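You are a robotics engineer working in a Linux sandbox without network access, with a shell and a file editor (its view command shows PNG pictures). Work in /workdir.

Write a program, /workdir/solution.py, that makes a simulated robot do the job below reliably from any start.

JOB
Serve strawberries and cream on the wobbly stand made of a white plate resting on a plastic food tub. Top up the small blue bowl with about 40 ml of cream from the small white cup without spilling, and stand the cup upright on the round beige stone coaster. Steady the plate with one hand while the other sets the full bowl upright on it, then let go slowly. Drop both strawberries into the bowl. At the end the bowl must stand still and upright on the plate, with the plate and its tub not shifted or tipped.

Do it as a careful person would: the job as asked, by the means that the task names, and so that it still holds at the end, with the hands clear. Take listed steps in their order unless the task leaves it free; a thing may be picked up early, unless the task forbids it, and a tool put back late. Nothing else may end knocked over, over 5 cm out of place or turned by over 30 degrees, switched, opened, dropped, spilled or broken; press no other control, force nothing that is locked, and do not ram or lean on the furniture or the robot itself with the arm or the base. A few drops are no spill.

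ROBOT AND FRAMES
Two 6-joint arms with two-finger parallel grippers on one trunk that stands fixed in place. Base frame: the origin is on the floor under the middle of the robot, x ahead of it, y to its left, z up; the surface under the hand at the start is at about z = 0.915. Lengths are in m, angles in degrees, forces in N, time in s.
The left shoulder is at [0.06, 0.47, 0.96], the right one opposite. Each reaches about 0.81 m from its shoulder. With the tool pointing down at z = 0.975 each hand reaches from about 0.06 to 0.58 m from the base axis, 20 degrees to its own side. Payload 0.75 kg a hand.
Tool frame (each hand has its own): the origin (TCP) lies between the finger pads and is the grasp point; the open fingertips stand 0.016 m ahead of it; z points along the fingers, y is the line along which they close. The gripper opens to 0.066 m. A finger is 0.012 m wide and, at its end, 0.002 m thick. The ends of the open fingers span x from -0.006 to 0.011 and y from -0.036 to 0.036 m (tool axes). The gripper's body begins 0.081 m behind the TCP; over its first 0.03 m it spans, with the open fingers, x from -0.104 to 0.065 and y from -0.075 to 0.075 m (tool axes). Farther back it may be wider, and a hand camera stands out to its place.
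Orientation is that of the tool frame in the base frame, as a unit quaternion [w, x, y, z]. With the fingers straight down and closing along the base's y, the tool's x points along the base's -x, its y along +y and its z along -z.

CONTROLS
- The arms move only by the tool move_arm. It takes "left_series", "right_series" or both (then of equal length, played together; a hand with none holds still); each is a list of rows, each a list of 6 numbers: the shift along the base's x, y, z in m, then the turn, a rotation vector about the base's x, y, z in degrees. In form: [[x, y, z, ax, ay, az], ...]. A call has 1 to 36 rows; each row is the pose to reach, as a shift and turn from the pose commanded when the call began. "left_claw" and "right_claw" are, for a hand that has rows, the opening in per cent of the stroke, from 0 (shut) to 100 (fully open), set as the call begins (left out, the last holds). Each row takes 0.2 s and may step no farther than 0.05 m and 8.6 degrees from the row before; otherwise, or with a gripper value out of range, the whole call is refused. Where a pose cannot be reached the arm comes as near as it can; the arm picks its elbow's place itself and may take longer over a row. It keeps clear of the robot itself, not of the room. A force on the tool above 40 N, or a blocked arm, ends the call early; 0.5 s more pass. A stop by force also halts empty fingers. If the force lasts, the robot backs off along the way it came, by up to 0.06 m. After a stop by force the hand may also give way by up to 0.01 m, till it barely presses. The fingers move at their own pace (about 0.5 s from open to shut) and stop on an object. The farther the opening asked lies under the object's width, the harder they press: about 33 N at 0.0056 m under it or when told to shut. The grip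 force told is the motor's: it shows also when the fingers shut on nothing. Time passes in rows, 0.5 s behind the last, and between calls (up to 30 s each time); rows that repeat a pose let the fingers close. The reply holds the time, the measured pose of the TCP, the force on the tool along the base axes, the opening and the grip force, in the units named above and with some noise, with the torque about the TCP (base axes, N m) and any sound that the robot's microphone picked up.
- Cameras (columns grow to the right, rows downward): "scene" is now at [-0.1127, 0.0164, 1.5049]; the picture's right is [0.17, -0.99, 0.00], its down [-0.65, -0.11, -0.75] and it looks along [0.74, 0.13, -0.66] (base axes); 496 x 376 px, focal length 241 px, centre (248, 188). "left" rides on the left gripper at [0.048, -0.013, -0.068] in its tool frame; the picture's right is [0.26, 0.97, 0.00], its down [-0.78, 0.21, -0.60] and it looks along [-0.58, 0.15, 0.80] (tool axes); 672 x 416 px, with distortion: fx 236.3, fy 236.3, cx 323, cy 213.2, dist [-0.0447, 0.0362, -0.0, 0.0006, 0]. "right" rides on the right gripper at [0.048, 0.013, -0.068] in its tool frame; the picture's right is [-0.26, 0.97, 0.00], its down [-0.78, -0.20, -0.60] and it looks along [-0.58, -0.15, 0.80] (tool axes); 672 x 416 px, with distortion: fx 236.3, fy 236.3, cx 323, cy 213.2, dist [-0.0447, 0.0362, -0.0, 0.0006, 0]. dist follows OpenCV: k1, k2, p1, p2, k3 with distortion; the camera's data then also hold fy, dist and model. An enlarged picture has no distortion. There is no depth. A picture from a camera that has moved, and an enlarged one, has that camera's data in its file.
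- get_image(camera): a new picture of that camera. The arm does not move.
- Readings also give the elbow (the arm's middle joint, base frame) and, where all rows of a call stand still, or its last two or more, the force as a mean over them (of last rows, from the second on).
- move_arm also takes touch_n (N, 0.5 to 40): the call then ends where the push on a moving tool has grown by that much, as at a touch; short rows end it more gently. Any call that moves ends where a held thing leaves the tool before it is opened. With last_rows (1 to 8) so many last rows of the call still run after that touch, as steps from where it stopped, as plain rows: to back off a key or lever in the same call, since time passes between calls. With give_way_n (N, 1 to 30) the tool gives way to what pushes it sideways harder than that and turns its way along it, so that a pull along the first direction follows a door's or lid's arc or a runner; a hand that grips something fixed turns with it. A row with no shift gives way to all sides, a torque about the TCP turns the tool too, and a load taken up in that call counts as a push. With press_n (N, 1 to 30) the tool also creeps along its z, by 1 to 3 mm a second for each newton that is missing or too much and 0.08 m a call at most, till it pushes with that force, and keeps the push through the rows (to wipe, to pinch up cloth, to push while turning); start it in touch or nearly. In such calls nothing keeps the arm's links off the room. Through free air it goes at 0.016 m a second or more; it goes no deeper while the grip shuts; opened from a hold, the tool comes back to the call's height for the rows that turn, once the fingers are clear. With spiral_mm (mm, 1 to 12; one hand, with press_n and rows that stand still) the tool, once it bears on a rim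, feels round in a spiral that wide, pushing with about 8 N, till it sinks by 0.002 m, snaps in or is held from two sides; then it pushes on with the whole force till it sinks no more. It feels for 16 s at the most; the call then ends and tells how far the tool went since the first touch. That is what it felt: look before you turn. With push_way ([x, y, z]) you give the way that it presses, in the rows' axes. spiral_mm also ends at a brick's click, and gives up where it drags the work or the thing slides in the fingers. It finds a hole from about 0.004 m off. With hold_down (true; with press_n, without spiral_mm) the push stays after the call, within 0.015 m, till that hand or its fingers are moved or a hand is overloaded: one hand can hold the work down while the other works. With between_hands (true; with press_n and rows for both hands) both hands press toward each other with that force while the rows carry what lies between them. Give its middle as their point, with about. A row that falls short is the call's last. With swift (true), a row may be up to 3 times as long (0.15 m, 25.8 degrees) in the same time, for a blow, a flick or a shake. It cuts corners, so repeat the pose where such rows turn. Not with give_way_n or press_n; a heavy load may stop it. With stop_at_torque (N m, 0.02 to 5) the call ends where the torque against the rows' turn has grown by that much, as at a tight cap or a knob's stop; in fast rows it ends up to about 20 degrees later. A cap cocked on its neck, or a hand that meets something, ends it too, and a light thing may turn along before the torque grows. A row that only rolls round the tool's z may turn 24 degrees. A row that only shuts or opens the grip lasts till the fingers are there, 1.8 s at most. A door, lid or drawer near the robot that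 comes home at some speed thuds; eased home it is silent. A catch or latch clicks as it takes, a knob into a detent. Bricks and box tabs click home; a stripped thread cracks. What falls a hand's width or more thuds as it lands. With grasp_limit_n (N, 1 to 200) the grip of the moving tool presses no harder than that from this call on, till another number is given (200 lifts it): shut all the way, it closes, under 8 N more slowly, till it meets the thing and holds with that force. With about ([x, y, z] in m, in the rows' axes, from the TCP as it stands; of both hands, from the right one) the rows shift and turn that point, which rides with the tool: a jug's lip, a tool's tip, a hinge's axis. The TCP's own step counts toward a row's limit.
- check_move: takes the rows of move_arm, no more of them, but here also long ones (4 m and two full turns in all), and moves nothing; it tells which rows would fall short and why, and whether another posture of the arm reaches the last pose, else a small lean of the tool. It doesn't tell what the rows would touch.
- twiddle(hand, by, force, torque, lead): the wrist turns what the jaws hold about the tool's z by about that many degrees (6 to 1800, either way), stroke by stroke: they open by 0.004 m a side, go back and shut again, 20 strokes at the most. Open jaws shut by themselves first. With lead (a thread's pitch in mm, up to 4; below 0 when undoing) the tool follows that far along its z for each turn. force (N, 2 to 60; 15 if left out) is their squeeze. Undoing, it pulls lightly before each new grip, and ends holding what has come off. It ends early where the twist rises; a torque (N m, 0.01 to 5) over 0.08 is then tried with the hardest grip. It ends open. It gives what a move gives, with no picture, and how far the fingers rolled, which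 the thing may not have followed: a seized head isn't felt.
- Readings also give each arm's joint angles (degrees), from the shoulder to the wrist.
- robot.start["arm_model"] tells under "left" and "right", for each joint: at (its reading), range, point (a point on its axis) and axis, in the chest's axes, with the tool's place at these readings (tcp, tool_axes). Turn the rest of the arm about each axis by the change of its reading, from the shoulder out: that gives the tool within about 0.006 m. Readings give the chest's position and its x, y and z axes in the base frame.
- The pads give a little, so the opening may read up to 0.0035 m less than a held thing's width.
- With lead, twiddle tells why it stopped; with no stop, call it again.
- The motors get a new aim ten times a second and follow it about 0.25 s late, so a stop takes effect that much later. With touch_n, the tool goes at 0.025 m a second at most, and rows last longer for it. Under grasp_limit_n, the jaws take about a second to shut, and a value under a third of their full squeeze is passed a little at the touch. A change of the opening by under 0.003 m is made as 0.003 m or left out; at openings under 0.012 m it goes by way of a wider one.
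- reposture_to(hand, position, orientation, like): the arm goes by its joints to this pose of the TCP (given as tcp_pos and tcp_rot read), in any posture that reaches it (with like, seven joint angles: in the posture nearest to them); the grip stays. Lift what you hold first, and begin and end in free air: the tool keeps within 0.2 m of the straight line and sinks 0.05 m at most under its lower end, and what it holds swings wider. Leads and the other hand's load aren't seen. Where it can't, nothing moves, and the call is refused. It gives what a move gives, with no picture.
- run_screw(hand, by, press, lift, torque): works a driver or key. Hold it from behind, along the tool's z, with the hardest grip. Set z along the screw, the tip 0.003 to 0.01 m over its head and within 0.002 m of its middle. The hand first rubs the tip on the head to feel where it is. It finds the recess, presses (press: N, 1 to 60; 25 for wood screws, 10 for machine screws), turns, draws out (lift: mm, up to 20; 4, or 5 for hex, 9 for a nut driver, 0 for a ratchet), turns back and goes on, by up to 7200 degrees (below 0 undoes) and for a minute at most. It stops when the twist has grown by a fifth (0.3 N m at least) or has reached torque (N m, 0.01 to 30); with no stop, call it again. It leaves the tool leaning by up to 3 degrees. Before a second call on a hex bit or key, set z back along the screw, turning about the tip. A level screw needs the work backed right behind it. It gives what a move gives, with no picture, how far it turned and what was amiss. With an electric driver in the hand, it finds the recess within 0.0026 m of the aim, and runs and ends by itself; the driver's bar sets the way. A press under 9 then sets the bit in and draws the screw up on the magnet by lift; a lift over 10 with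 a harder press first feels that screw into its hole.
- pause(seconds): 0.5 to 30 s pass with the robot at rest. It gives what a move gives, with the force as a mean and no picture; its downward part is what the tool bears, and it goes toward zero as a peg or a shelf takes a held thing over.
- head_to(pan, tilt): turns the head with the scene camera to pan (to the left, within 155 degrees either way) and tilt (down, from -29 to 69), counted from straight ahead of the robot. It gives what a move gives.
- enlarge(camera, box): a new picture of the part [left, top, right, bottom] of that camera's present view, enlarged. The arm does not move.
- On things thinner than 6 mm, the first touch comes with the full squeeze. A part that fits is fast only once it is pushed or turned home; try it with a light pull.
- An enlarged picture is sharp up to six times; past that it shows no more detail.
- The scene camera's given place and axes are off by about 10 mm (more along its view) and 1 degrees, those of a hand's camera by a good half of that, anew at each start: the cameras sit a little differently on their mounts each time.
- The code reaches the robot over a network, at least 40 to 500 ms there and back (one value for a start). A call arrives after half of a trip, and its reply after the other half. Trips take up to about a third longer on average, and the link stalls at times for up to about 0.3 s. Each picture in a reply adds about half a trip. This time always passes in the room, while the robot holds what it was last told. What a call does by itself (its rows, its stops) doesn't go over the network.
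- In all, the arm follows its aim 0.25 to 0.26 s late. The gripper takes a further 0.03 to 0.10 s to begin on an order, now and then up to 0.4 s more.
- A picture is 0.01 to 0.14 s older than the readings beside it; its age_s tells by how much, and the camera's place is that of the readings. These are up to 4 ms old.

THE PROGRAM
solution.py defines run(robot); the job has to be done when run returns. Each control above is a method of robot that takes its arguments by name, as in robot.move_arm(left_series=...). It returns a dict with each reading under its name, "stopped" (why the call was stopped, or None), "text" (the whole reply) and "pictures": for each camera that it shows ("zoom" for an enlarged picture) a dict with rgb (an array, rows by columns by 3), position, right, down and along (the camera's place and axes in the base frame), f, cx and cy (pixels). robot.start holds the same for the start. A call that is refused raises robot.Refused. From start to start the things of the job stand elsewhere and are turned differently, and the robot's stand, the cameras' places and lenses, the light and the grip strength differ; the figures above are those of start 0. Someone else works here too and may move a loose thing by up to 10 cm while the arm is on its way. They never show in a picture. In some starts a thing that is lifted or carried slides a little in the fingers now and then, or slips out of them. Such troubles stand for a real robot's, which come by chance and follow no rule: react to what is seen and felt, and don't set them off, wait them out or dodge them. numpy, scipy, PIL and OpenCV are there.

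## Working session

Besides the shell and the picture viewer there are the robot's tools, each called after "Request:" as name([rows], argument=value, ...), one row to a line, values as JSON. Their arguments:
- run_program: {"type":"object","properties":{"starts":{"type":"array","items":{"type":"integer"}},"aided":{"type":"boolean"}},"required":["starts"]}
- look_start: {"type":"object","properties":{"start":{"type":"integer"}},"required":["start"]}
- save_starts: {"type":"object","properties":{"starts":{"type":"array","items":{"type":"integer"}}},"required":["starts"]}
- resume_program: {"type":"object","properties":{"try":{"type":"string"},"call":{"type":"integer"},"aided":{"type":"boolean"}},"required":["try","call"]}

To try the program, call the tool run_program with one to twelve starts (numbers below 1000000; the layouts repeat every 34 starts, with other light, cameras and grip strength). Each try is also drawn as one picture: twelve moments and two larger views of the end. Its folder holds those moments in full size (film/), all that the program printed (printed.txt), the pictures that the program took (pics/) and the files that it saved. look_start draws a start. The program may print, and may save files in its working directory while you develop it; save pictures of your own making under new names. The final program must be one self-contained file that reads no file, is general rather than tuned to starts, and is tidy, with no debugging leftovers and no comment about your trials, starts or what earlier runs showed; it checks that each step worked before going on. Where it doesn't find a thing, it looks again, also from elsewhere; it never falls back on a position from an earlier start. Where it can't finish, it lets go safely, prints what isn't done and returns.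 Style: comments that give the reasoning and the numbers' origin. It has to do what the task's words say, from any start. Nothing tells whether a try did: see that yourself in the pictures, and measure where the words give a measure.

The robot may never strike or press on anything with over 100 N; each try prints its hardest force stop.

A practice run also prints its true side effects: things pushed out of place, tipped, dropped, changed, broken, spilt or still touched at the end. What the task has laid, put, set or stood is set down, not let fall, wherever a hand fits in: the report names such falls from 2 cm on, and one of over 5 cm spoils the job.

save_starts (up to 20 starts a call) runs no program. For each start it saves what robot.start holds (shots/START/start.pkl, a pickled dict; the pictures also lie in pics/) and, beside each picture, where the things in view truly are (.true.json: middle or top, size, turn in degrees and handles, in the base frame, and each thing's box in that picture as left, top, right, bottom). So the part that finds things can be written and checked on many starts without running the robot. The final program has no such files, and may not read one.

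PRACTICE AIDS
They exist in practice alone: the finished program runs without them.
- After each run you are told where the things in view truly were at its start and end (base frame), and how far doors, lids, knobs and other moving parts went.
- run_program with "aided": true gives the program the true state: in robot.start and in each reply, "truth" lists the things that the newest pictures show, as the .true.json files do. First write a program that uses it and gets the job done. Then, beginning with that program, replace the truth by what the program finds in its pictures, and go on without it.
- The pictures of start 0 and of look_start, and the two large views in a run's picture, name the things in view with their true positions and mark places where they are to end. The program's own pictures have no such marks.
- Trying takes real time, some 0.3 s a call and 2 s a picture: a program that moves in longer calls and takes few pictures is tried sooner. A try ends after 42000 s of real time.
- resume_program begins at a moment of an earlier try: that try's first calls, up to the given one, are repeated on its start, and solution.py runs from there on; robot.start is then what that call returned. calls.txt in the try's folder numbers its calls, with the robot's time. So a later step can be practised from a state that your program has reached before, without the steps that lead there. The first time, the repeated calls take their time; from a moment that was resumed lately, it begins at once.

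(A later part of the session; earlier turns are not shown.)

```bash
cd /workdir && cat dev/p4_map.py; sed -n 1,330p dev/p5_job.py
```

```text
# --------------------------------------------------------------------- map

# Pan and tilt in degrees: first the view of the whole counter, then others.
HEAD_POSES = [(-8, 42), (-26, 46), (14, 46), (-8, 33)]
BERRIES = 2
MOVED = 0.006  # the head finds a thing again within a third of this


class Item:
    """A thing on the map: where its foot was last seen, and whether that is taken to hold."""

    def __init__(self, shape, floor=None):
        self.shape, self.name = shape, shape.name
        self.floor = floor  # how far above its foot other things stand on it
        self.foot, self.sure = None, False

    @property
    def model(self):
        return self.shape.at(self.foot)

    @property
    def top(self):
        return self.foot + UP * self.shape.height

    @property
    def seat(self):
        return self.foot + UP * self.floor

    def bears(self, foot, within):
        return foot is not None and abs(foot[Z] - self.seat[Z]) < 0.002 and apart(foot, self.foot) < within


class Scene:
    """Where the things stand, as the head camera sees them."""

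    def __init__(self, head, arms):
        self.head, self.arms = head, arms
        self.plate, self.coaster = Item(PLATE, PLATE_FLOOR), Item(COASTER, COASTER.height)
        self.bowl, self.cup = Item(BOWL), Item(CUP)
        self.berries = [Item(BERRY) for _ in range(BERRIES)]  # those that are not in the bowl yet
        self.television = None
        self.levelled = False

    def items(self):
        """The things that are not in a hand."""
        held = [arm.load.item for arm in self.arms if arm.load]
        return [item for item in (self.plate, self.coaster, self.bowl, self.cup, *self.berries) if item not in held]

    def standing(self, but=None):
        return [item for item in self.items() if item.foot is not None and item is not but]

    def obstacles(self, arm, target=None, leeway=0.0, over_counter=0.014):
        """What the arm must clear; the fingertips may come close to the target and the counter.

        The margins cover the map's error and the arm's sag; leeway adds to them.
        """
        def about(item, obstacle):
            return sparing(obstacle) if item is target else obstacle

        counter = counter_top(over_counter + leeway)
        found = [sparing(counter) if target else counter]
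        for item in self.standing():
            lift = PLATE_FLOOR if item is self.plate else 0  # the plate's rim overhangs
            found.append(about(item, post(item.foot + UP * lift, item.shape.radius, item.shape.height - lift,
                                          0.012 + leeway)))
        if self.plate.foot is not None:
            found.append(about(self.plate, post(self.plate.foot - UP * TUB_HEIGHT, TUB_RADIUS, TUB_HEIGHT,
                                                0.012 + leeway)))
        if self.television is not None:
            found += television_blocks(self.television, leeway)
        return found + [ball_cluster(*other.balls(), 0.03 + leeway) for other in self.arms if other is not arm]

    def hide(self, view, item, foot):
        """Mark what other things hide of an item at this foot."""
        for other in self.standing(but=item):
            if abs(other.top[Z] - foot[Z] - item.shape.height) > 0.015 and view.eye[Z] > other.top[Z]:
                in_front = other.top[Z] > foot[Z] + item.shape.height
            else:
                in_front = apart(view.eye, other.foot) < apart(view.eye, foot)
            if in_front and other is not self.coaster:
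                view.cover(other.shape.surface(other.foot), 0.002)

    def fit(self, eye, item, guess, leeway):
        """Fit the item's outline near a guess, in an enlarged picture; the fit gives its shift."""
        model = item.shape.at(guess)
        view = eye.look(model, leeway)
        self.hide(view, item, guess)
        search = leeway * view.focal / view.depth(guess)
        if item is self.plate and not self.levelled:
            # The plate's known size and height tell how the head camera is truly tilted, and how high.
            fit = Fit(lambda x: view.moved(x[2:] - [*x[:2], 0, 0, 0, 0], view.eye), model, np.zeros(8),
                      spread(0.05, 0.05, *[0.01] * 3, *[rad(1)] * 3), search, PLATE.rough, tries=4)
            self.levelled = fit.holds(0.75, 0.7)
            self.head.error += (fit.mean[2:].reshape(2, 3) @ view.axes.T).ravel() * self.levelled
            return fit
        return fit_standing(view, model, search, item.shape.rough)

    def measure(self, eye, item, guess, leeway):
        fit = self.fit(eye, item, guess, leeway)
        return guess + [*fit.mean[:2], 0] if fit.holds(0.65, 0.4) and fit.score > 0.13 * fit.seen else None

    def seek(self, eye, item, near=None, within=np.inf):
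        """Search one camera's whole view for the item: on the plate, on the coaster, on the counter."""
        whole, others = eye.look(), self.standing(but=item)
        bearers = [other for other in others if other.floor and not item.floor]
        for other in others:
            if not other.floor:
                whole.cover(other.shape.surface(other.foot), 0.001)
        for bearer in (*bearers, None):
            if bearer is None and self.plate in others:
                whole.cover(PLATE.surface(self.plate.foot), 0.001)
            height = bearer.seat[Z] if bearer else COUNTER + TUB_HEIGHT * (item is self.plate)
            for guess in candidates(whole, item.shape, height):
                if bearer and not bearer.bears(guess, bearer.shape.radius - 0.01):
                    continue
                if near is None or apart(guess, near) < within:
                    foot = self.measure(eye, item, guess, 0.022)
                    if foot is not None and all(other.floor or apart(foot, other.foot) > 0.02 for other in others):
                        return foot
        return None

    def locate(self, item):
        """Make sure of the item's place: where it was, else anywhere, with the head turned several ways."""
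        self.head.turn_to(HEAD_POSES[0])
        foot = None if item.foot is None else self.measure(self.head, item, item.foot, 0.012)
        for angles in HEAD_POSES:
            if foot is None:
                self.head.turn_to(angles)
                foot = self.seek(self.head, item)
        self.head.turn_to(HEAD_POSES[0])
        item.sure = foot is not None
        if item.sure:
            item.foot = foot

    def review(self, spot):
        """Look whether a thing near a spot has been moved; what an arm hides counts as unmoved."""
        for item in self.standing():
            if apart(item.foot, spot) < 0.2:
                foot = self.measure(self.head, item, item.foot, 0.012)
                if foot is None:
                    foot = self.seek(self.head, item, item.foot, 0.13)
                if foot is not None and apart(foot, item.foot) > MOVED:
                    item.foot = foot
                    raise Trouble(f"the {item.name} has been moved")

    def find_television(self):
        for angles in HEAD_POSES:
            self.head.turn_to(angles)
            corner = television_corner(self.head.look())
            if corner is not None:
                view = self.head.look(television_edges(corner), 0.04)
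                fit = fit_standing(view, television_edges(corner), 0.03 * view.focal / view.depth(corner))
                self.television = corner + [*fit.mean[:2], 0] if fit.holds(0.5) else corner
                break
        self.head.turn_to(HEAD_POSES[0])

    def portrait(self, item):
        """The head's enlarged picture of an item, placed to match its outline; None where it hardly shows."""
        fit = self.fit(self.head, item, item.foot, 0.008)
        return fit.view_of(fit.mean) if fit.holds(0.7, 0.6) else None

    def sight(self, arm, item, may_hide=False):
        """Correct the hand's place on the map by what its camera shows of the item; gives that picture.

        With may_hide, it is no trouble if the item is missed where the load has to hide it.
        """
        if arm.landmark is not item:
            # The map errs from thing to thing, the more the farther they are apart.
            off = 0.003 + 0.025 * apart(item.foot, arm.looked_at)
            arm.doubt = arm.doubt + spread(off, off, 0.002, *[0] * 6)
        arm.landmark, arm.looked_at = item, item.foot
        leeway = 0.005 + 1.8 * arm.uncertainty(item.top)
        view = arm.look(item.model, leeway)
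        self.hide(view, item, item.foot)
        if arm.load:
            view.cover(arm.load.item.shape.surface(*arm.load_pose()), 0.002)
        fit = Fit(lambda error: arm.mounted(view, error), item.model, arm.error, arm.doubt,
                  leeway * view.focal / np.linalg.norm(item.top - view.eye), item.shape.rough, tries=8)
        # Glossy sides mirror the counter and show no edge. The less is seen, the more of it must agree.
        support = np.interp(fit.seen, [0.1, 0.25, 0.6, 1], [0.75, 0.6, 0.6, 0.5])
        if not fit.holds(support, 0.1) or fit.surprise > 18:  # so far off, the item is likelier to have moved
            if may_hide and fit.expected < 0.2:
                return view
            raise Trouble(f"the {arm.side} camera does not show the {item.name} where it was")
        arm.error, arm.doubt = fit.mean, fit.cov + DRIFT / 20
        return fit.view_of(fit.mean)


# --------------------------------------------------------------------- job

AZIMUTHS = rad(np.arange(-180, 180, 7.5))
CUP_GRIP = 0.033  # TCP above the cup's foot: the pads then lie on its belly
RIM_OPENING = 0.024  # leaves 10 mm on either side of the bowl's wall
BERRY_OPENING = 0.052
PORTION = 40e-6  # cubic metres of cream
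STEEPEST = rad(84)  # the cup is as good as empty at this tilt
# Folded in front of the shoulder and turned outward, an arm leaves the head's view free.
TUCKED = {"left": rad([20, -37, 106, 0, 111, 0]), "right": rad([-20, -37, 106, 0, 111, 0])}
HOVER = 0.045  # a load arrives this far over its place, well above the plate's rim
DETOUR = 2.5  # the merit that an extra step must gain: about what a room of 0.5 costs
TOO_TIGHT = -4.0  # the merit of a room of 0.35, which is about 10 mm to the television
ATTEMPTS = 6


def way_in(tcp, rot, distances):
    """Poses on the straight way along the fingers to a pose, on a new last axis."""
    return tcp[..., None, :] - np.array(distances)[:, None] * rot[..., None, :, Z], rot[..., None, :, :]


def rate(arm, poses, hand, obstacles):
    """Merit of each option: by the least room over its poses, and a little by its wrist's twist."""
    joints = inverse(arm.shoulder, *poses)
    merits = np.full(joints.shape[:-2], -100.0)
    reached = np.all((joints > Q_LOW) & (joints < Q_HIGH), (-2, -1))
    twist = np.sum(joints[reached][..., [3, 5]] ** 2, -1).max(-1)
    merits[reached] = merit(rooms(arm.shoulder, joints[reached], hand, obstacles).min(-2)) - 0.03 * twist
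    return merits


def around(spot, distance):
    """A spot, and six more at a distance round it; each with a small cost for being off."""
    offsets = np.vstack([np.zeros(3), heading(np.arange(6) * np.pi / 3)])
    return spot + distance * offsets, 0.3 * np.linalg.norm(offsets, axis=1)


def tilt_that_keeps(amount, depth_at_lip):
    """The cup's tilt at which this much cream stands in it, that deep over its lip."""
    tilts = np.linspace(STEEPEST, rad(1), 84)[:, None]
    heights = np.linspace(*CUP_INSIDE[[0, -1], 1], 48)
    radii = inner_radius(CUP_INSIDE, heights)
    # Of each slice of the cup, the cream fills the part beyond a chord.
    chords = np.clip((CUP.rim - ((CUP.height - heights) * np.cos(tilts) + depth_at_lip) / np.sin(tilts)) / radii, -1, 1)
    areas = radii ** 2 * (np.arccos(chords) - chords * np.sqrt(1 - chords ** 2))
    return np.interp(amount, areas.mean(1) * np.ptp(heights), tilts[:, 0])


# The ways to pour: toward an azimuth, with the fingers pointing by a twist beside
# that, and with the lip aside of the bowl's middle, where its mouth is hardly shorter.
POURS = np.stack(np.meshgrid(AZIMUTHS, rad(10) * np.arange(-3, 4), 0.008 * np.arange(-2, 3)), -1).reshape(-1, 3)


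def cup_grip(cup, pitch):
    return Load(cup, -UP * CUP_GRIP @ aim(0, pitch), aim(0, pitch).T)


def pouring_pose(load, bowl_foot, pour, tilt):
    """The cup's lip just past the bowl's middle, its lowest point 7 mm over the rim."""
    azimuth, twist, aside = np.moveaxis(pour, -1, 0)
    axes = turn(Z, azimuth) @ turn(Y, tilt)
    hanging = np.max([(CUP.height - z) * np.cos(tilt) + (r - CUP.top_radius) * np.sin(tilt) for r, z in CUP.profile], 0)
    lip = (bowl_foot + 0.003 * heading(azimuth) + axes[..., Y] * aside[..., None]
           + UP * (BOWL.height + 0.007 + hanging)[..., None])
    return load.tool_pose(lip - apply(axes, [CUP.top_radius, 0, CUP.height]), axes @ turn(Z, twist))


def rim_pinch(bowl, pitch, side, depth):
    """The bowl pinched by its left (side 1) or right wall, the fingertips this deep under the rim."""
    rot = turn(X, -side * BOWL_FLARE) @ aim(0, pitch)
    height = BOWL.height - depth + 0.010  # the tips end 10 mm under the pads' middle
    tcp = np.array([0, side * (inner_radius(BOWL_INSIDE, height) + BOWL_WALL / 2), height]) - rot @ PAD
    return Load(bowl, -tcp @ rot, rot.T)


class Job:
    """The steps of the job. Each goes on from whatever state it finds, so it can be repeated."""

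    def __init__(self, robot):
        self.robot = robot
        self.left, self.right = self.arms = Arm(robot, "left"), Arm(robot, "right")
        self.head = Head(robot, self.arms)
        self.scene = Scene(self.head, self.arms)
        self.random = np.random.default_rng(0)
        self.troubles = 0  # in the present step
        self.first_level = self.level = None  # of the cream in the bowl
        self.to_keep = None  # the cream that is to stay in the cup
        self.poured = False  # since the level was last read
        self.steadying = False

    # Choosing, finding and recovering

    def pick(self, merits):
        """Index of the best option; after a trouble, chance picks among the good ones."""
        if merits.max() < merit(np.array([0.1])):
            raise Trouble("there is no room for the hand")
        merits = merits + self.random.normal(0, 0.08 * self.troubles, merits.shape)
        return np.unravel_index(merits.argmax(), merits.shape)

    def travel(self, arm, tcp, rot):
        """Keep well above the counter on the way, since things on it may be moved meanwhile."""
        leeway = 0.005 + arm.uncertainty(arm.tcp) / 2
        arm.travel(tcp, rot, self.scene.obstacles(arm, leeway=leeway, over_counter=0.055))

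    def tuck(self, arm):
        if np.abs(arm.joints - TUCKED[arm.side]).max() > rad(10):
            self.travel(arm, *forward(arm.shoulder, TUCKED[arm.side])[1:])

    def withdraw(self, arm):
        if arm.way_out:
            tcp, rot = arm.way_out
            arm.line(tcp + UP * (arm.load.slid if arm.load else 0), rot, CLOSE)
            arm.way_out = None

    def overlook(self, arm, item):
        """Look at an item from afar and, as far as the arm's reach allows, from above."""
        pitches, distances = rad([60, 70, 80, 95]), np.array([0.22, 0.28, 0.34, 0.4])[:, None, None]
        rots = aim(AZIMUTHS[:, None], pitches)
        tcps = item.top - distances[..., None] * (rots @ arm.stated.axes[Z])
        merits = rate(arm, way_in(tcps, rots, [0]), arm.hand(STROKE), self.scene.obstacles(arm, leeway=0.03))
        choice = self.pick(merits + pitches - 3 * distances)
        arm.grip(STROKE)
        self.travel(arm, tcps[choice], rots[choice[1:]])
        if not arm.camera:
            arm.calibrate()
        self.scene.review(item.foot)
        return self.scene.sight(arm, item)

    def glance(self, arm, item):
        """A further look from so close that little of the item may show; the move can do without it."""
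        with contextlib.suppress(Trouble):
            self.scene.sight(arm, item)

    def introduce(self, arm):
        """Before a hand goes near anything, find it on the map by the biggest thing there."""
        if not arm.camera or arm.uncertainty(arm.tcp) > 0.03:
            self.overlook(arm, self.scene.plate)

    def find(self, *items):
        """Make sure of where things are: with the head, or else with the cameras of free hands."""
        scene = self.scene
        for item in items:
            if self.is_held(item):
                continue
            if not item.sure:
                scene.locate(item)
            for arm in (self.right, self.left):
                if not item.sure and scene.plate.sure and self.is_free(arm):
                    self.overlook(arm, scene.plate)
                    foot = scene.seek(arm, item)
                    self.tuck(arm)
                    if foot is not None:
                        item.foot, item.sure = foot, True
            if not item.sure:
                raise Trouble(f"the {item.name} is nowhere to be seen")

    def look_into(self, vessel, read):
        """What `read` makes of a picture of the vessel: the head's, or else a free hand's from above."""
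        view = self.scene.portrait(vessel)
        result = view and read(view)
        if not result:
            arm = self.left if self.right.load else self.right
            self.introduce(arm)
            result = read(self.overlook(arm, vessel))
            self.tuck(arm)
        return result

    def is_held(self, item):
        return any(arm.holds(item) for arm in self.arms)

    def is_free(self, arm):
        return not arm.load and not (arm is self.left and self.steadying)

    def stand_aside(self, arm, item, leeway):
        """Hold the load, near where it is now, so that the arm does not hide an item from the head."""
        spots = arm.tcp + np.stack(np.meshgrid(*[np.arange(-3, 4) * 0.05] * 2, [0, 0.06]), -1).reshape(-1, 1, 3)
        swings = rad(np.arange(-75, 76, 15))
        rots = turn(Z, swings) @ arm.rot
        poses = way_in(spots, rots, [0])
        merits = rate(arm, poses, arm.hand(), self.scene.obstacles(arm, leeway=0.01, over_counter=0.055))
        merits += 0.3 * np.maximum(rate(arm, poses, arm.hand(), [self.head.sightline(item, leeway)]), -10)
        spot, swing = self.pick(merits - 3 * np.linalg.norm(spots - arm.tcp, axis=-1) - 0.3 * np.abs(swings))
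        self.travel(arm, spots[spot, 0], rots[swing])

    def take_stock(self):
        """After a trouble: back out the way the hands came, clear the head's view and look anew."""
        for arm in self.arms:
            if arm.load:
                arm.await_fingers()
                with contextlib.suppress(Trouble):
                    arm.check_load()
            if self.is_free(arm) and arm.way_out:
                arm.grip(arm.approach_opening)
            if arm.load or self.is_free(arm):
                self.withdraw(arm)
            if arm.load and not arm.load.firm:
                self.put_aside(arm)
            # The more often a step has failed, the less the hand's place on the map is trusted.
            arm.doubt = arm.doubt + DRIFT + (self.troubles - 1) * FIRST_DOUBT / 8
        for arm in self.arms:
            if self.is_free(arm):
                self.tuck(arm)
            elif arm.load:
                self.stand_aside(arm, arm.landmark if arm.landmark in self.scene.standing() else self.scene.plate, 0.06)
        for item in self.scene.items():
            self.scene.locate(item)

    def attempt(self, step):
        for self.troubles in range(ATTEMPTS):
            try:
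                if self.troubles:
                    self.take_stock()
                step()
                return True
            except (Trouble, self.robot.Refused) as trouble:
                print(f"Trouble: {trouble}.")
        return False

    # Taking and setting down

    def approach(self, arm, item, tcp, rot, opening, distances):
        """Come in along the fingers, with a look at the item from each distance."""
        stops = way_in(tcp, rot, distances)[0]
        arm.grip(opening)
        self.travel(arm, stops[0], rot)
        self.scene.review(item.foot)
        self.scene.sight(arm, item)
        arm.way_out, arm.approach_opening = (stops[0], rot), opening
        for stop in stops[1:]:
            arm.reach(stop, rot, CLOSE, 0.003)
            self.scene.sight(arm, item)
        if np.linalg.norm(arm.tcp - stops[-1]) > 0.002:
            arm.reach(stops[-1], rot, CLOSE, 0.0015)
            self.scene.sight(arm, item)
        arm.reach(tcp, rot, CLOSE, 0.0015)

    def rate_places(self, arm, load, spots, opening, bearer):
        """Merit of bringing the load down on each spot, turned to each azimuth, and drawing back."""
        tcps, rots = way_in(*load.tool_pose(spots[:, None], turn(Z, AZIMUTHS)), [0, 0, 0.03, 0.06])
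        tcps[..., 0, Z] += HOVER
        return rate(arm, (tcps, rots), arm.hand(opening), self.scene.obstacles(arm, bearer or load.item))

    def free_spots(self, arm):
        """Places on the counter with room for the load. In line with the plate there is counter for sure."""
        spots = self.scene.plate.foot * [1, 1, 0] + [(x, y, COUNTER) for x in (-0.06, -0.02, 0.02, 0.06, 0.12)
                                                    for y in np.arange(-0.24, 0.37, 0.04)]
        room = [obstacle(spots[:, None], arm.load.ball()[3:])[:, 0] for obstacle in self.scene.obstacles(arm)[1:]]
        return spots[np.min(room, 0) > 1.5]

    def set_down(self, arm, bearer, spots, costs):
        """Stand the load on the best of some spots, on a bearer or on the counter; let go and draw back."""
        load, opening = arm.load, arm.approach_opening
        merits = self.rate_places(arm, load, spots, opening, bearer)
        spot, azimuth = self.pick(merits - costs[:, None] + costs.min())
        spot, axes = spots[spot], turn(Z, AZIMUTHS[azimuth])
        self.travel(arm, *load.tool_pose(spot + UP * HOVER, axes))
        arm.way_out = arm.tcp, arm.rot
        if bearer:
            self.scene.review(spot)
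        for height, look in ((0.022, self.scene.sight), (0.008, self.glance)):
            arm.check_load()
            if bearer:
                look(arm, bearer)
            arm.reach(*load.tool_pose(spot + UP * (height + load.doubt), axes), CLOSE)
        if load.item.shape in (CUP, BOWL):
            self.touch_down(arm, *load.tool_pose(spot, axes))
        else:
            arm.reach(*load.tool_pose(spot + UP * 0.001, axes), CREEP)  # fruit is too soft to press down
        load.item.foot = np.append(arm.load_pose()[0][:2], spot[Z])
        arm.way_out = arm.tcp - 0.07 * arm.rot[:, Z], arm.rot
        arm.let_go(opening)
        if load.item.shape is CUP:
            # The open fingers clear its belly by only 3 mm a side, so they leave it by sight.
            self.glance(arm, load.item)
        arm.line(arm.tcp - 0.025 * arm.rot[:, Z], arm.rot, CREEP, learn=False)
        self.withdraw(arm)

    def put_aside(self, arm):
        """Stand the load where it came from, or on a free spot that is nearer."""
        spots = np.vstack([arm.load.origin, self.free_spots(arm)])
        self.set_down(arm, None, spots, 15 * apart(spots, arm.load_pose()[0]))

    @staticmethod
    def touch_down(arm, tcp, rot):
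        """Lower by small steps till the hand stops following: friction hides the force of a touch."""
        for height in np.arange(0.004 + arm.load.doubt, -0.016, -0.002):
            arm.line(tcp + UP * height, rot, CREEP, learn=False)
            if arm.tcp[Z] - tcp[Z] - height > 0.0035:
                return
        raise Trouble(f"the {arm.load.item.name} finds no support")

    # The cup

    def steepest(self):
        """The tilt to pour at. In the time given, the cream drains till it stands 3 mm over the lip."""
        return tilt_that_keeps(self.to_keep, 0.003)

    def rate_pours(self, load, bowl_foot, pours=POURS):
        poses = pouring_pose(load, bowl_foot, pours[:, None], np.linspace(0, self.steepest(), 5))
        merits = rate(self.right, poses, self.right.hand(2 * CUP.radius), self.scene.obstacles(self.right))
        return merits - pours ** 2 @ [0, 2, 2000]

    def cup_grasps(self):
        """The best pitch to hold the cup at, and the merit of taking it from each azimuth.

        The cup keeps its pitch in the hand, so that must suit taking, pouring and setting down.
        """
        arm, scene, options = self.right, self.scene, []
        spots, costs = around(scene.coaster.seat, 0.011)
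        for pitch in rad([36, 39, 42, 46, 50, 55, 62]):
            load = cup_grip(scene.cup, pitch)
            takes = rate(arm, way_in(*load.tool_pose(scene.cup.foot, turn(Z, AZIMUTHS)), [0, 0.04, 0.09]),
                         arm.hand(STROKE), scene.obstacles(arm, scene.cup))
            pour = self.rate_pours(load, scene.bowl.foot).max() if self.needs_cream() else 0
            put = np.max(self.rate_places(arm, load, spots, STROKE, scene.coaster) - costs[:, None])
            options.append((takes.max() + max(pour, TOO_TIGHT) + put, pitch, takes))
        return max(options, key=lambda option: option[0])[1:]

    def take_cup(self):
        arm, cup = self.right, self.scene.cup
        if arm.load:
            return
        self.find(cup)
        self.introduce(arm)
        pitch, merits = self.cup_grasps()
        azimuth = AZIMUTHS[self.pick(merits)]
        self.approach(arm, cup, cup.foot + UP * CUP_GRIP, aim(azimuth, pitch), STROKE, [0.09, 0.055, 0.03])
        arm.clasp(limit=30, seconds=1.6)
```

```bash
cd /workdir && sed -n 331,700p dev/p5_job.py
```

```text
        if not 0.050 < arm.opening < 0.063:
            raise Trouble("the fingers did not close on the cup")
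        arm.hold(cup, azimuth)
        arm.check_load()
        arm.way_out = arm.load.tool_pose(arm.load.origin + UP * HOVER, turn(Z, azimuth))
        self.withdraw(arm)
        arm.check_load(firm=True)

    def read_level(self, item, inside):
        level = self.look_into(item, lambda view: cream_level(view, item.foot, inside))
        if level is None:
            raise Trouble(f"the cream's level in the {item.name} does not show")
        return level

    def pour(self, amount):
        """Pour in one brisk motion: a slow trickle would run back down the cup's wall."""
        arm, scene = self.right, self.scene
        steepest = self.steepest()
        ready = max(tilt_that_keeps(self.to_keep + amount, 0) - rad(14), 0.0)
        way = POURS[self.pick(self.rate_pours(arm.load, scene.bowl.foot))]

        def pose(tilt):
            return pouring_pose(arm.load, scene.bowl.foot + UP * arm.load.doubt, way, np.asarray(tilt))

        def tip(start, end):
            arm.follow(lambda t: inverse(arm.shoulder, *pose(start + (end - start) * t)), CARRY)

        tcp, rot = pose(0.0)
        self.travel(arm, tcp + UP * 0.025, rot)
        arm.way_out = tcp + UP * 0.025, rot
        scene.review(scene.bowl.foot)
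        arm.check_load(firm=True)
        scene.sight(arm, scene.bowl)
        arm.reach(*pose(0.0), CLOSE, 0.003)
        tip(0.0, ready)
        arm.check_load(firm=True)
        scene.sight(arm, scene.bowl, may_hide=True)
        arm.reach(*pose(ready), CLOSE)
        fractions = np.concatenate([eased(17), np.ones(5), 1 - eased(12)])
        arm.send(inverse(arm.shoulder, *pose(ready + (steepest - ready) * fractions)))
        self.poured = True
        arm.check_load()
        arm.reach(*pose(ready), CLOSE, 0.005)
        tip(ready, 0.0)
        self.withdraw(arm)

    def missing(self):
        return PORTION - volume(BOWL_INSIDE, self.first_level, self.level)

    def needs_cream(self):
        return self.missing() > 6e-6  # within 6 ml is "about" right, and so little could not be poured cleanly

    def make_room_to_pour(self):
        """Where the bowl stands too tight to pour into, or bars the way to the cup, move it to a freer spot."""
        arm, scene = self.right, self.scene
        if not arm.holds(scene.bowl):
            grip, barred = arm.load, False
            if not grip:
                self.find(scene.cup)
                pitch, takes = self.cup_grasps()
                grip = cup_grip(scene.cup, pitch)
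                barred = takes.max() < TOO_TIGHT and apart(scene.cup.foot, scene.bowl.foot) < 0.13
            if self.rate_pours(grip, scene.bowl.foot).max() > TOO_TIGHT and not barred:
                return
            if arm.load:
                self.set_down(arm, scene.coaster, *around(scene.coaster.seat, 0.011))
            self.take_bowl(COUNTER)
        spots, straight = self.free_spots(arm), POURS[np.all(POURS[:, 1:] == 0, 1)]
        merits = self.rate_pours(cup_grip(scene.cup, rad(45)), spots[:, None, None], straight).max(1)
        crowding = sum(np.maximum(0.15 - apart(spots, item.foot), 0) for item in (scene.cup, scene.coaster))
        self.set_down(arm, None, spots, 5 * apart(spots, arm.load_pose()[0]) + 50 * crowding - merits)
        self.tuck(arm)
        self.find(scene.bowl)

    def top_up_bowl(self):
        arm, scene = self.right, self.scene
        self.find(scene.plate, scene.coaster, scene.bowl)
        if self.to_keep is None:
            self.find(scene.cup)
            self.first_level = self.level = self.read_level(scene.bowl, BOWL_INSIDE)
            self.to_keep = volume(CUP_INSIDE, CUP_INSIDE[0, 1], self.read_level(scene.cup, CUP_INSIDE)) - PORTION
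        while self.needs_cream():
            if not self.poured:
                if self.to_keep < -PORTION / 2:
                    raise Trouble("the cup has run out of cream")
                self.make_room_to_pour()
                self.take_cup()
                self.pour(self.missing())
            if arm.load:
                self.stand_aside(arm, scene.bowl, 0.01)
            self.level = self.read_level(scene.bowl, BOWL_INSIDE)
            self.to_keep -= self.missing()
            self.poured = False
        print(f"Poured {(PORTION - self.missing()) * 1e6:.0f} ml of cream.")

    def stand_cup(self):
        arm, cup, coaster = self.right, self.scene.cup, self.scene.coaster
        within = COASTER.radius - CUP.profile[0, 0] - 0.005
        if not coaster.bears(cup.foot, within):
            self.take_cup()
            self.find(coaster)
            self.set_down(arm, coaster, *around(coaster.seat, 0.011))
        self.tuck(arm)
        self.find(cup)
        if not coaster.bears(cup.foot, within):
            raise Trouble("the cup does not stand on the coaster")

    # The plate and the bowl

    def choose_plate_pinch(self):
        """The fingers lie flat on the flange, the camera above it; they may come in slantwise."""
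        arm, plate = self.left, self.scene.plate
        slants = rad([0, -15, 15, -30, 30])
        rots = turn(Z, AZIMUTHS[:, None]) @ turn(Y, FLANGE_SLOPE) @ turn(Z, slants) @ aim(0, 0, -np.pi / 2)
        tcps = plate.foot + UP * 0.0168 - 0.086 * heading(AZIMUTHS[:, None]) - rots @ PAD
        choice = self.pick(rate(arm, way_in(tcps, rots, [0, 0.025, 0.05]), arm.hand(0.04),
                                self.scene.obstacles(arm, plate)) - slants ** 2)
        return tcps[choice], rots[choice]

    def steady_plate(self):
        arm, scene = self.left, self.scene
        self.introduce(arm)
        tcp, rot = self.choose_plate_pinch()
        arm.grip(0.04)
        # From the level of the rim its outline is a thin line, so the first looks are from above.
        above = tcp - 0.07 * rot[:, Z] + UP * 0.08
        self.travel(arm, above, rot)
        scene.review(tcp)
        scene.sight(arm, scene.plate)
        arm.way_out, arm.approach_opening = (above, rot), 0.04
        for distance, height in ((0.05, 0.035), (0.045, 0), (0.028, 0)):
            arm.reach(tcp - distance * rot[:, Z] + UP * height, rot, CLOSE)
            scene.sight(arm, scene.plate)
        arm.way_out = tcp - 0.045 * rot[:, Z], rot
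        arm.grip(0.022)
        for speed in (CLOSE, CREEP):
            arm.reach(tcp, rot, speed, 0.001)
            self.glance(arm, scene.plate)
        arm.reach(tcp, rot, CREEP, 0.0008)
        # A light squeeze lets the plate lie as it does, rather than as the pads do.
        arm.clasp(limit=6, seconds=2.4)
        if not 0.002 < arm.opening < 0.009:  # the flange is 4 mm thick
            raise Trouble("the fingers did not close on the plate")
        self.steadying = True

    def release_plate(self):
        arm = self.left
        if self.steadying:
            self.steadying = False
            arm.let_go(0.022)
            arm.line(*arm.way_out, CREEP)
            arm.way_out = arm.tcp + UP * 0.07, arm.rot
            self.withdraw(arm)

    def clear_of_plate(self):
        """Where the bowl can rise past the plate's rim."""
        bowl, plate = self.scene.bowl, self.scene.plate
        missing = (PLATE.radius + BOWL.radius + 0.025 - apart(bowl.foot, plate.foot)) * (bowl.foot[Z] < plate.foot[Z])
        return bowl.foot + max(missing, 0) * heading(bearing(bowl.foot - plate.foot))

    def choose_bowl_grasp(self):
        arm, scene, options = self.right, self.scene, []
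        depth = np.clip(BOWL.height - self.level - 0.004, 0.014, 0.021)  # the tips stay out of the cream
        hand, obstacles = arm.hand(RIM_OPENING), scene.obstacles(arm, scene.bowl)
        raised = self.clear_of_plate() + UP * np.array([0.01, 0.11])[:, None]
        for side in (-1, 1):
            for pitch in rad([50, 60, 70, 80, 90]):
                load = rim_pinch(scene.bowl, pitch, side, depth)
                take = rate(arm, way_in(*load.tool_pose(scene.bowl.foot, turn(Z, AZIMUTHS)), [0, 0.04, 0.08]),
                            hand, obstacles)
                take += rate(arm, load.tool_pose(raised, turn(Z, AZIMUTHS[:, None])), hand, obstacles) / 2
                put = self.rate_places(arm, load, scene.plate.seat[None], RIM_OPENING, scene.plate)
                options.append((take.max() + put.max(), take, load))
        _, take, load = max(options, key=lambda option: option[0])
        return AZIMUTHS[self.pick(take)], load

    def take_bowl(self, goal_height):
        arm, bowl = self.right, self.scene.bowl
        if arm.load:
            return
        self.find(bowl)
        self.introduce(arm)
        azimuth, load = self.choose_bowl_grasp()
        axes, clear = turn(Z, azimuth), self.clear_of_plate()
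        self.approach(arm, bowl, *load.tool_pose(bowl.foot, axes), RIM_OPENING, [0.08, 0.05, 0.025])
        arm.clasp(limit=200, seconds=1.2)
        arm.hold(bowl, azimuth)
        arm.check_load()
        foot, arm.load.origin = arm.load.origin, clear
        arm.way_out = arm.load.tool_pose(clear + UP * 0.010, axes)
        arm.reach(*arm.load.tool_pose(foot + UP * 0.008, axes), CREEP, 0.003)
        arm.check_load(firm=True)
        arm.reach(*arm.load.tool_pose(clear + UP * 0.010, axes), CLOSE, 0.004)
        arm.way_out = arm.load.tool_pose(np.append(clear[:2], goal_height + HOVER), axes)
        self.withdraw(arm)
        arm.check_load(firm=True)

    def serve_bowl(self):
        scene = self.scene
        plate, bowl = scene.plate, scene.bowl
        within = 0.015  # then it stands in the plate's well, and over the tub
        if not plate.bears(bowl.foot, within):
            self.find(plate)
            if not self.steadying:
                self.steady_plate()
            self.take_bowl(plate.seat[Z])
            self.set_down(self.right, plate, plate.seat[None], np.zeros(1))
        self.tuck(self.right)
        self.release_plate()
        self.find(bowl)
        if not plate.bears(bowl.foot, within):
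            raise Trouble("the bowl does not stand in the middle of the plate")

    # The strawberries

    def berry_grasps(self, arm, berry):
        """Merits and poses of the ways to take a strawberry where it is widest."""
        pitches = rad([45, 52, 60, 70, 80, 90])
        rots = aim(AZIMUTHS[:, None], pitches)
        tcps = berry.foot + UP * 0.014 - rots @ PAD
        merits = rate(arm, way_in(tcps, rots, [0, 0.045, 0.09]), arm.hand(BERRY_OPENING),
                      self.scene.obstacles(arm, berry))
        return merits - 0.5 * (pitches - rad(70)) ** 2, tcps, rots

    def take_berry(self, arm, berry):
        if arm.load:
            return
        self.find(berry)
        self.introduce(arm)
        merits, tcps, rots = self.berry_grasps(arm, berry)
        choice = self.pick(merits)
        self.approach(arm, berry, tcps[choice], rots[choice], BERRY_OPENING, [0.09, 0.045])
        arm.clasp(limit=3, seconds=2.4)  # soft food keeps a dent from 7 N on
        if not 0.018 < arm.opening < 0.042:
            raise Trouble("the fingers did not close on the strawberry")
        arm.hold(berry, 0.0)
        self.withdraw(arm)
        arm.check_load()

    def drops(self, arm):
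        """Merits and poses with the pads in the bowl's mouth: the lower and the more central, the better."""
        bowl = self.scene.bowl
        spots, costs = around(bowl.top, 0.012)
        pitches, lifts = rad([16, 25, 35, 50, 65]), np.array([0, 0.01, 0.02])
        rots = aim(AZIMUTHS[:, None], pitches)
        # Flatter fingers must stay higher to clear the near rim.
        heights = lifts[:, None, None] + np.maximum(0.024 - 0.028 * np.tan(pitches), 0.002)
        tcps = spots[:, None, None, None] + UP * heights[..., None] - rots @ PAD
        poses = tcps[..., None, :] + UP * [[0], [HOVER]], rots[..., None, :, :]
        merits = rate(arm, poses, arm.hand(0.045), self.scene.obstacles(arm, bowl))
        return merits - costs[:, None, None, None] - 30 * heights, tcps, rots

    def drop_berry(self, arm):
        scene = self.scene
        merits, tcps, rots = self.drops(arm)
        choice = self.pick(merits)
        tcp, rot = tcps[choice], rots[choice[2:]]
        self.travel(arm, tcp + UP * HOVER, rot)
        arm.way_out = tcp + UP * HOVER, rot
        for height in (0.02, 0):
            scene.sight(arm, scene.bowl)
            arm.reach(tcp + UP * height, rot, CLOSE, 0.003)
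        arm.check_load()
        arm.load.item.shape, arm.load = FALLEN_BERRY, None
        arm.grip(0.045, limit=3)
        self.withdraw(arm)
        self.tuck(arm)

    def bring_berry(self, berry):
        """The strawberries lie on the left. Where that hand can't reach the bowl, it passes them to the right."""
        server, helper = self.arms
        if self.drops(server)[0].max() < self.drops(helper)[0].max() - DETOUR:
            server, helper = helper, server
        if not (server.load or helper.load):
            self.find(berry)
            if self.berry_grasps(server, berry)[0].max() < self.berry_grasps(helper, berry)[0].max() - DETOUR:
                self.tuck(server)
                self.take_berry(helper, berry)
        if helper.load:
            spots = self.free_spots(helper)
            gaps = apart(spots, self.scene.plate.foot) - PLATE.radius
            self.set_down(helper, None, spots, 5 * apart(spots, server.shoulder) + 30 * np.maximum(0.09 - gaps, 0))
        self.tuck(helper)
        self.take_berry(server, berry)
        self.drop_berry(server)

    def add_berry(self):
        bowl, outside = self.scene.bowl, self.scene.berries
        berry, before = outside[0], BERRIES - len(outside)

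        def has_arrived():
            return self.look_into(bowl, lambda view: count_berries(view, bowl.foot) > before)

        self.find(bowl)
        # One that is neither held nor on the map may have slipped from the fingers over the bowl.
        if berry.foot is not None or self.is_held(berry) or not has_arrived():
            self.bring_berry(berry)
            if not has_arrived():
                raise Trouble("the strawberry does not show in the bowl")
        outside.remove(berry)

    # Beginning and ending

    def survey(self):
        """Draw each hand straight back to its shoulder, which needs no map; turn it aside, and look."""
        for arm in self.arms:
            arm.sync()
            start, goal = arm.joints, TUCKED[arm.side]
            folded = np.array([start[0], *goal[1:5], start[5]])
            arm.follow(lambda t: start + (folded - start) * t[:, None], FREE)
            arm.follow(lambda t: folded + (goal - folded) * t[:, None], FREE)
        for item in self.scene.items():
            self.scene.locate(item)
        self.scene.find_television()
        self.find(*self.scene.items())

    def inspect(self):
        """With the hands clear, see that all still holds; redo what does not."""
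        scene = self.scene
        was = scene.plate.foot
        for arm in self.arms:
            self.tuck(arm)
        scene.plate.sure = scene.bowl.sure = scene.cup.sure = False
        self.find(scene.plate, scene.bowl, scene.cup)
        if apart(scene.plate.foot, was) > MOVED:
            print(f"The plate has shifted by {apart(scene.plate.foot, was) * 1000:.0f} mm.")
        self.stand_cup()
        self.serve_bowl()
        self.tuck(self.left)

    def give_up(self):
        """Stand whatever is held on a free part of the counter, and take the hands away."""
        self.release_plate()
        for arm in self.arms:
            if arm.load:
                self.withdraw(arm)
                self.put_aside(arm)
            self.tuck(arm)


def run(robot):
    job = Job(robot)
    steps = [(job.survey, "finding the things"),
             (job.top_up_bowl, "topping up the bowl"),
             (job.stand_cup, "standing the cup on the coaster"),
             (job.serve_bowl, "setting the bowl on the plate"),
             (job.add_berry, "dropping the first strawberry in"),
             (job.add_berry, "dropping the second strawberry in"),
             (job.inspect, "checking the result")]
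    for k, (step, _) in enumerate(steps):
        if not job.attempt(step):
            job.attempt(job.give_up)
            print("Not done:", ", ".join(name for _, name in steps[k:]) + ".")
            return
    print("The strawberries and cream are served.")
```

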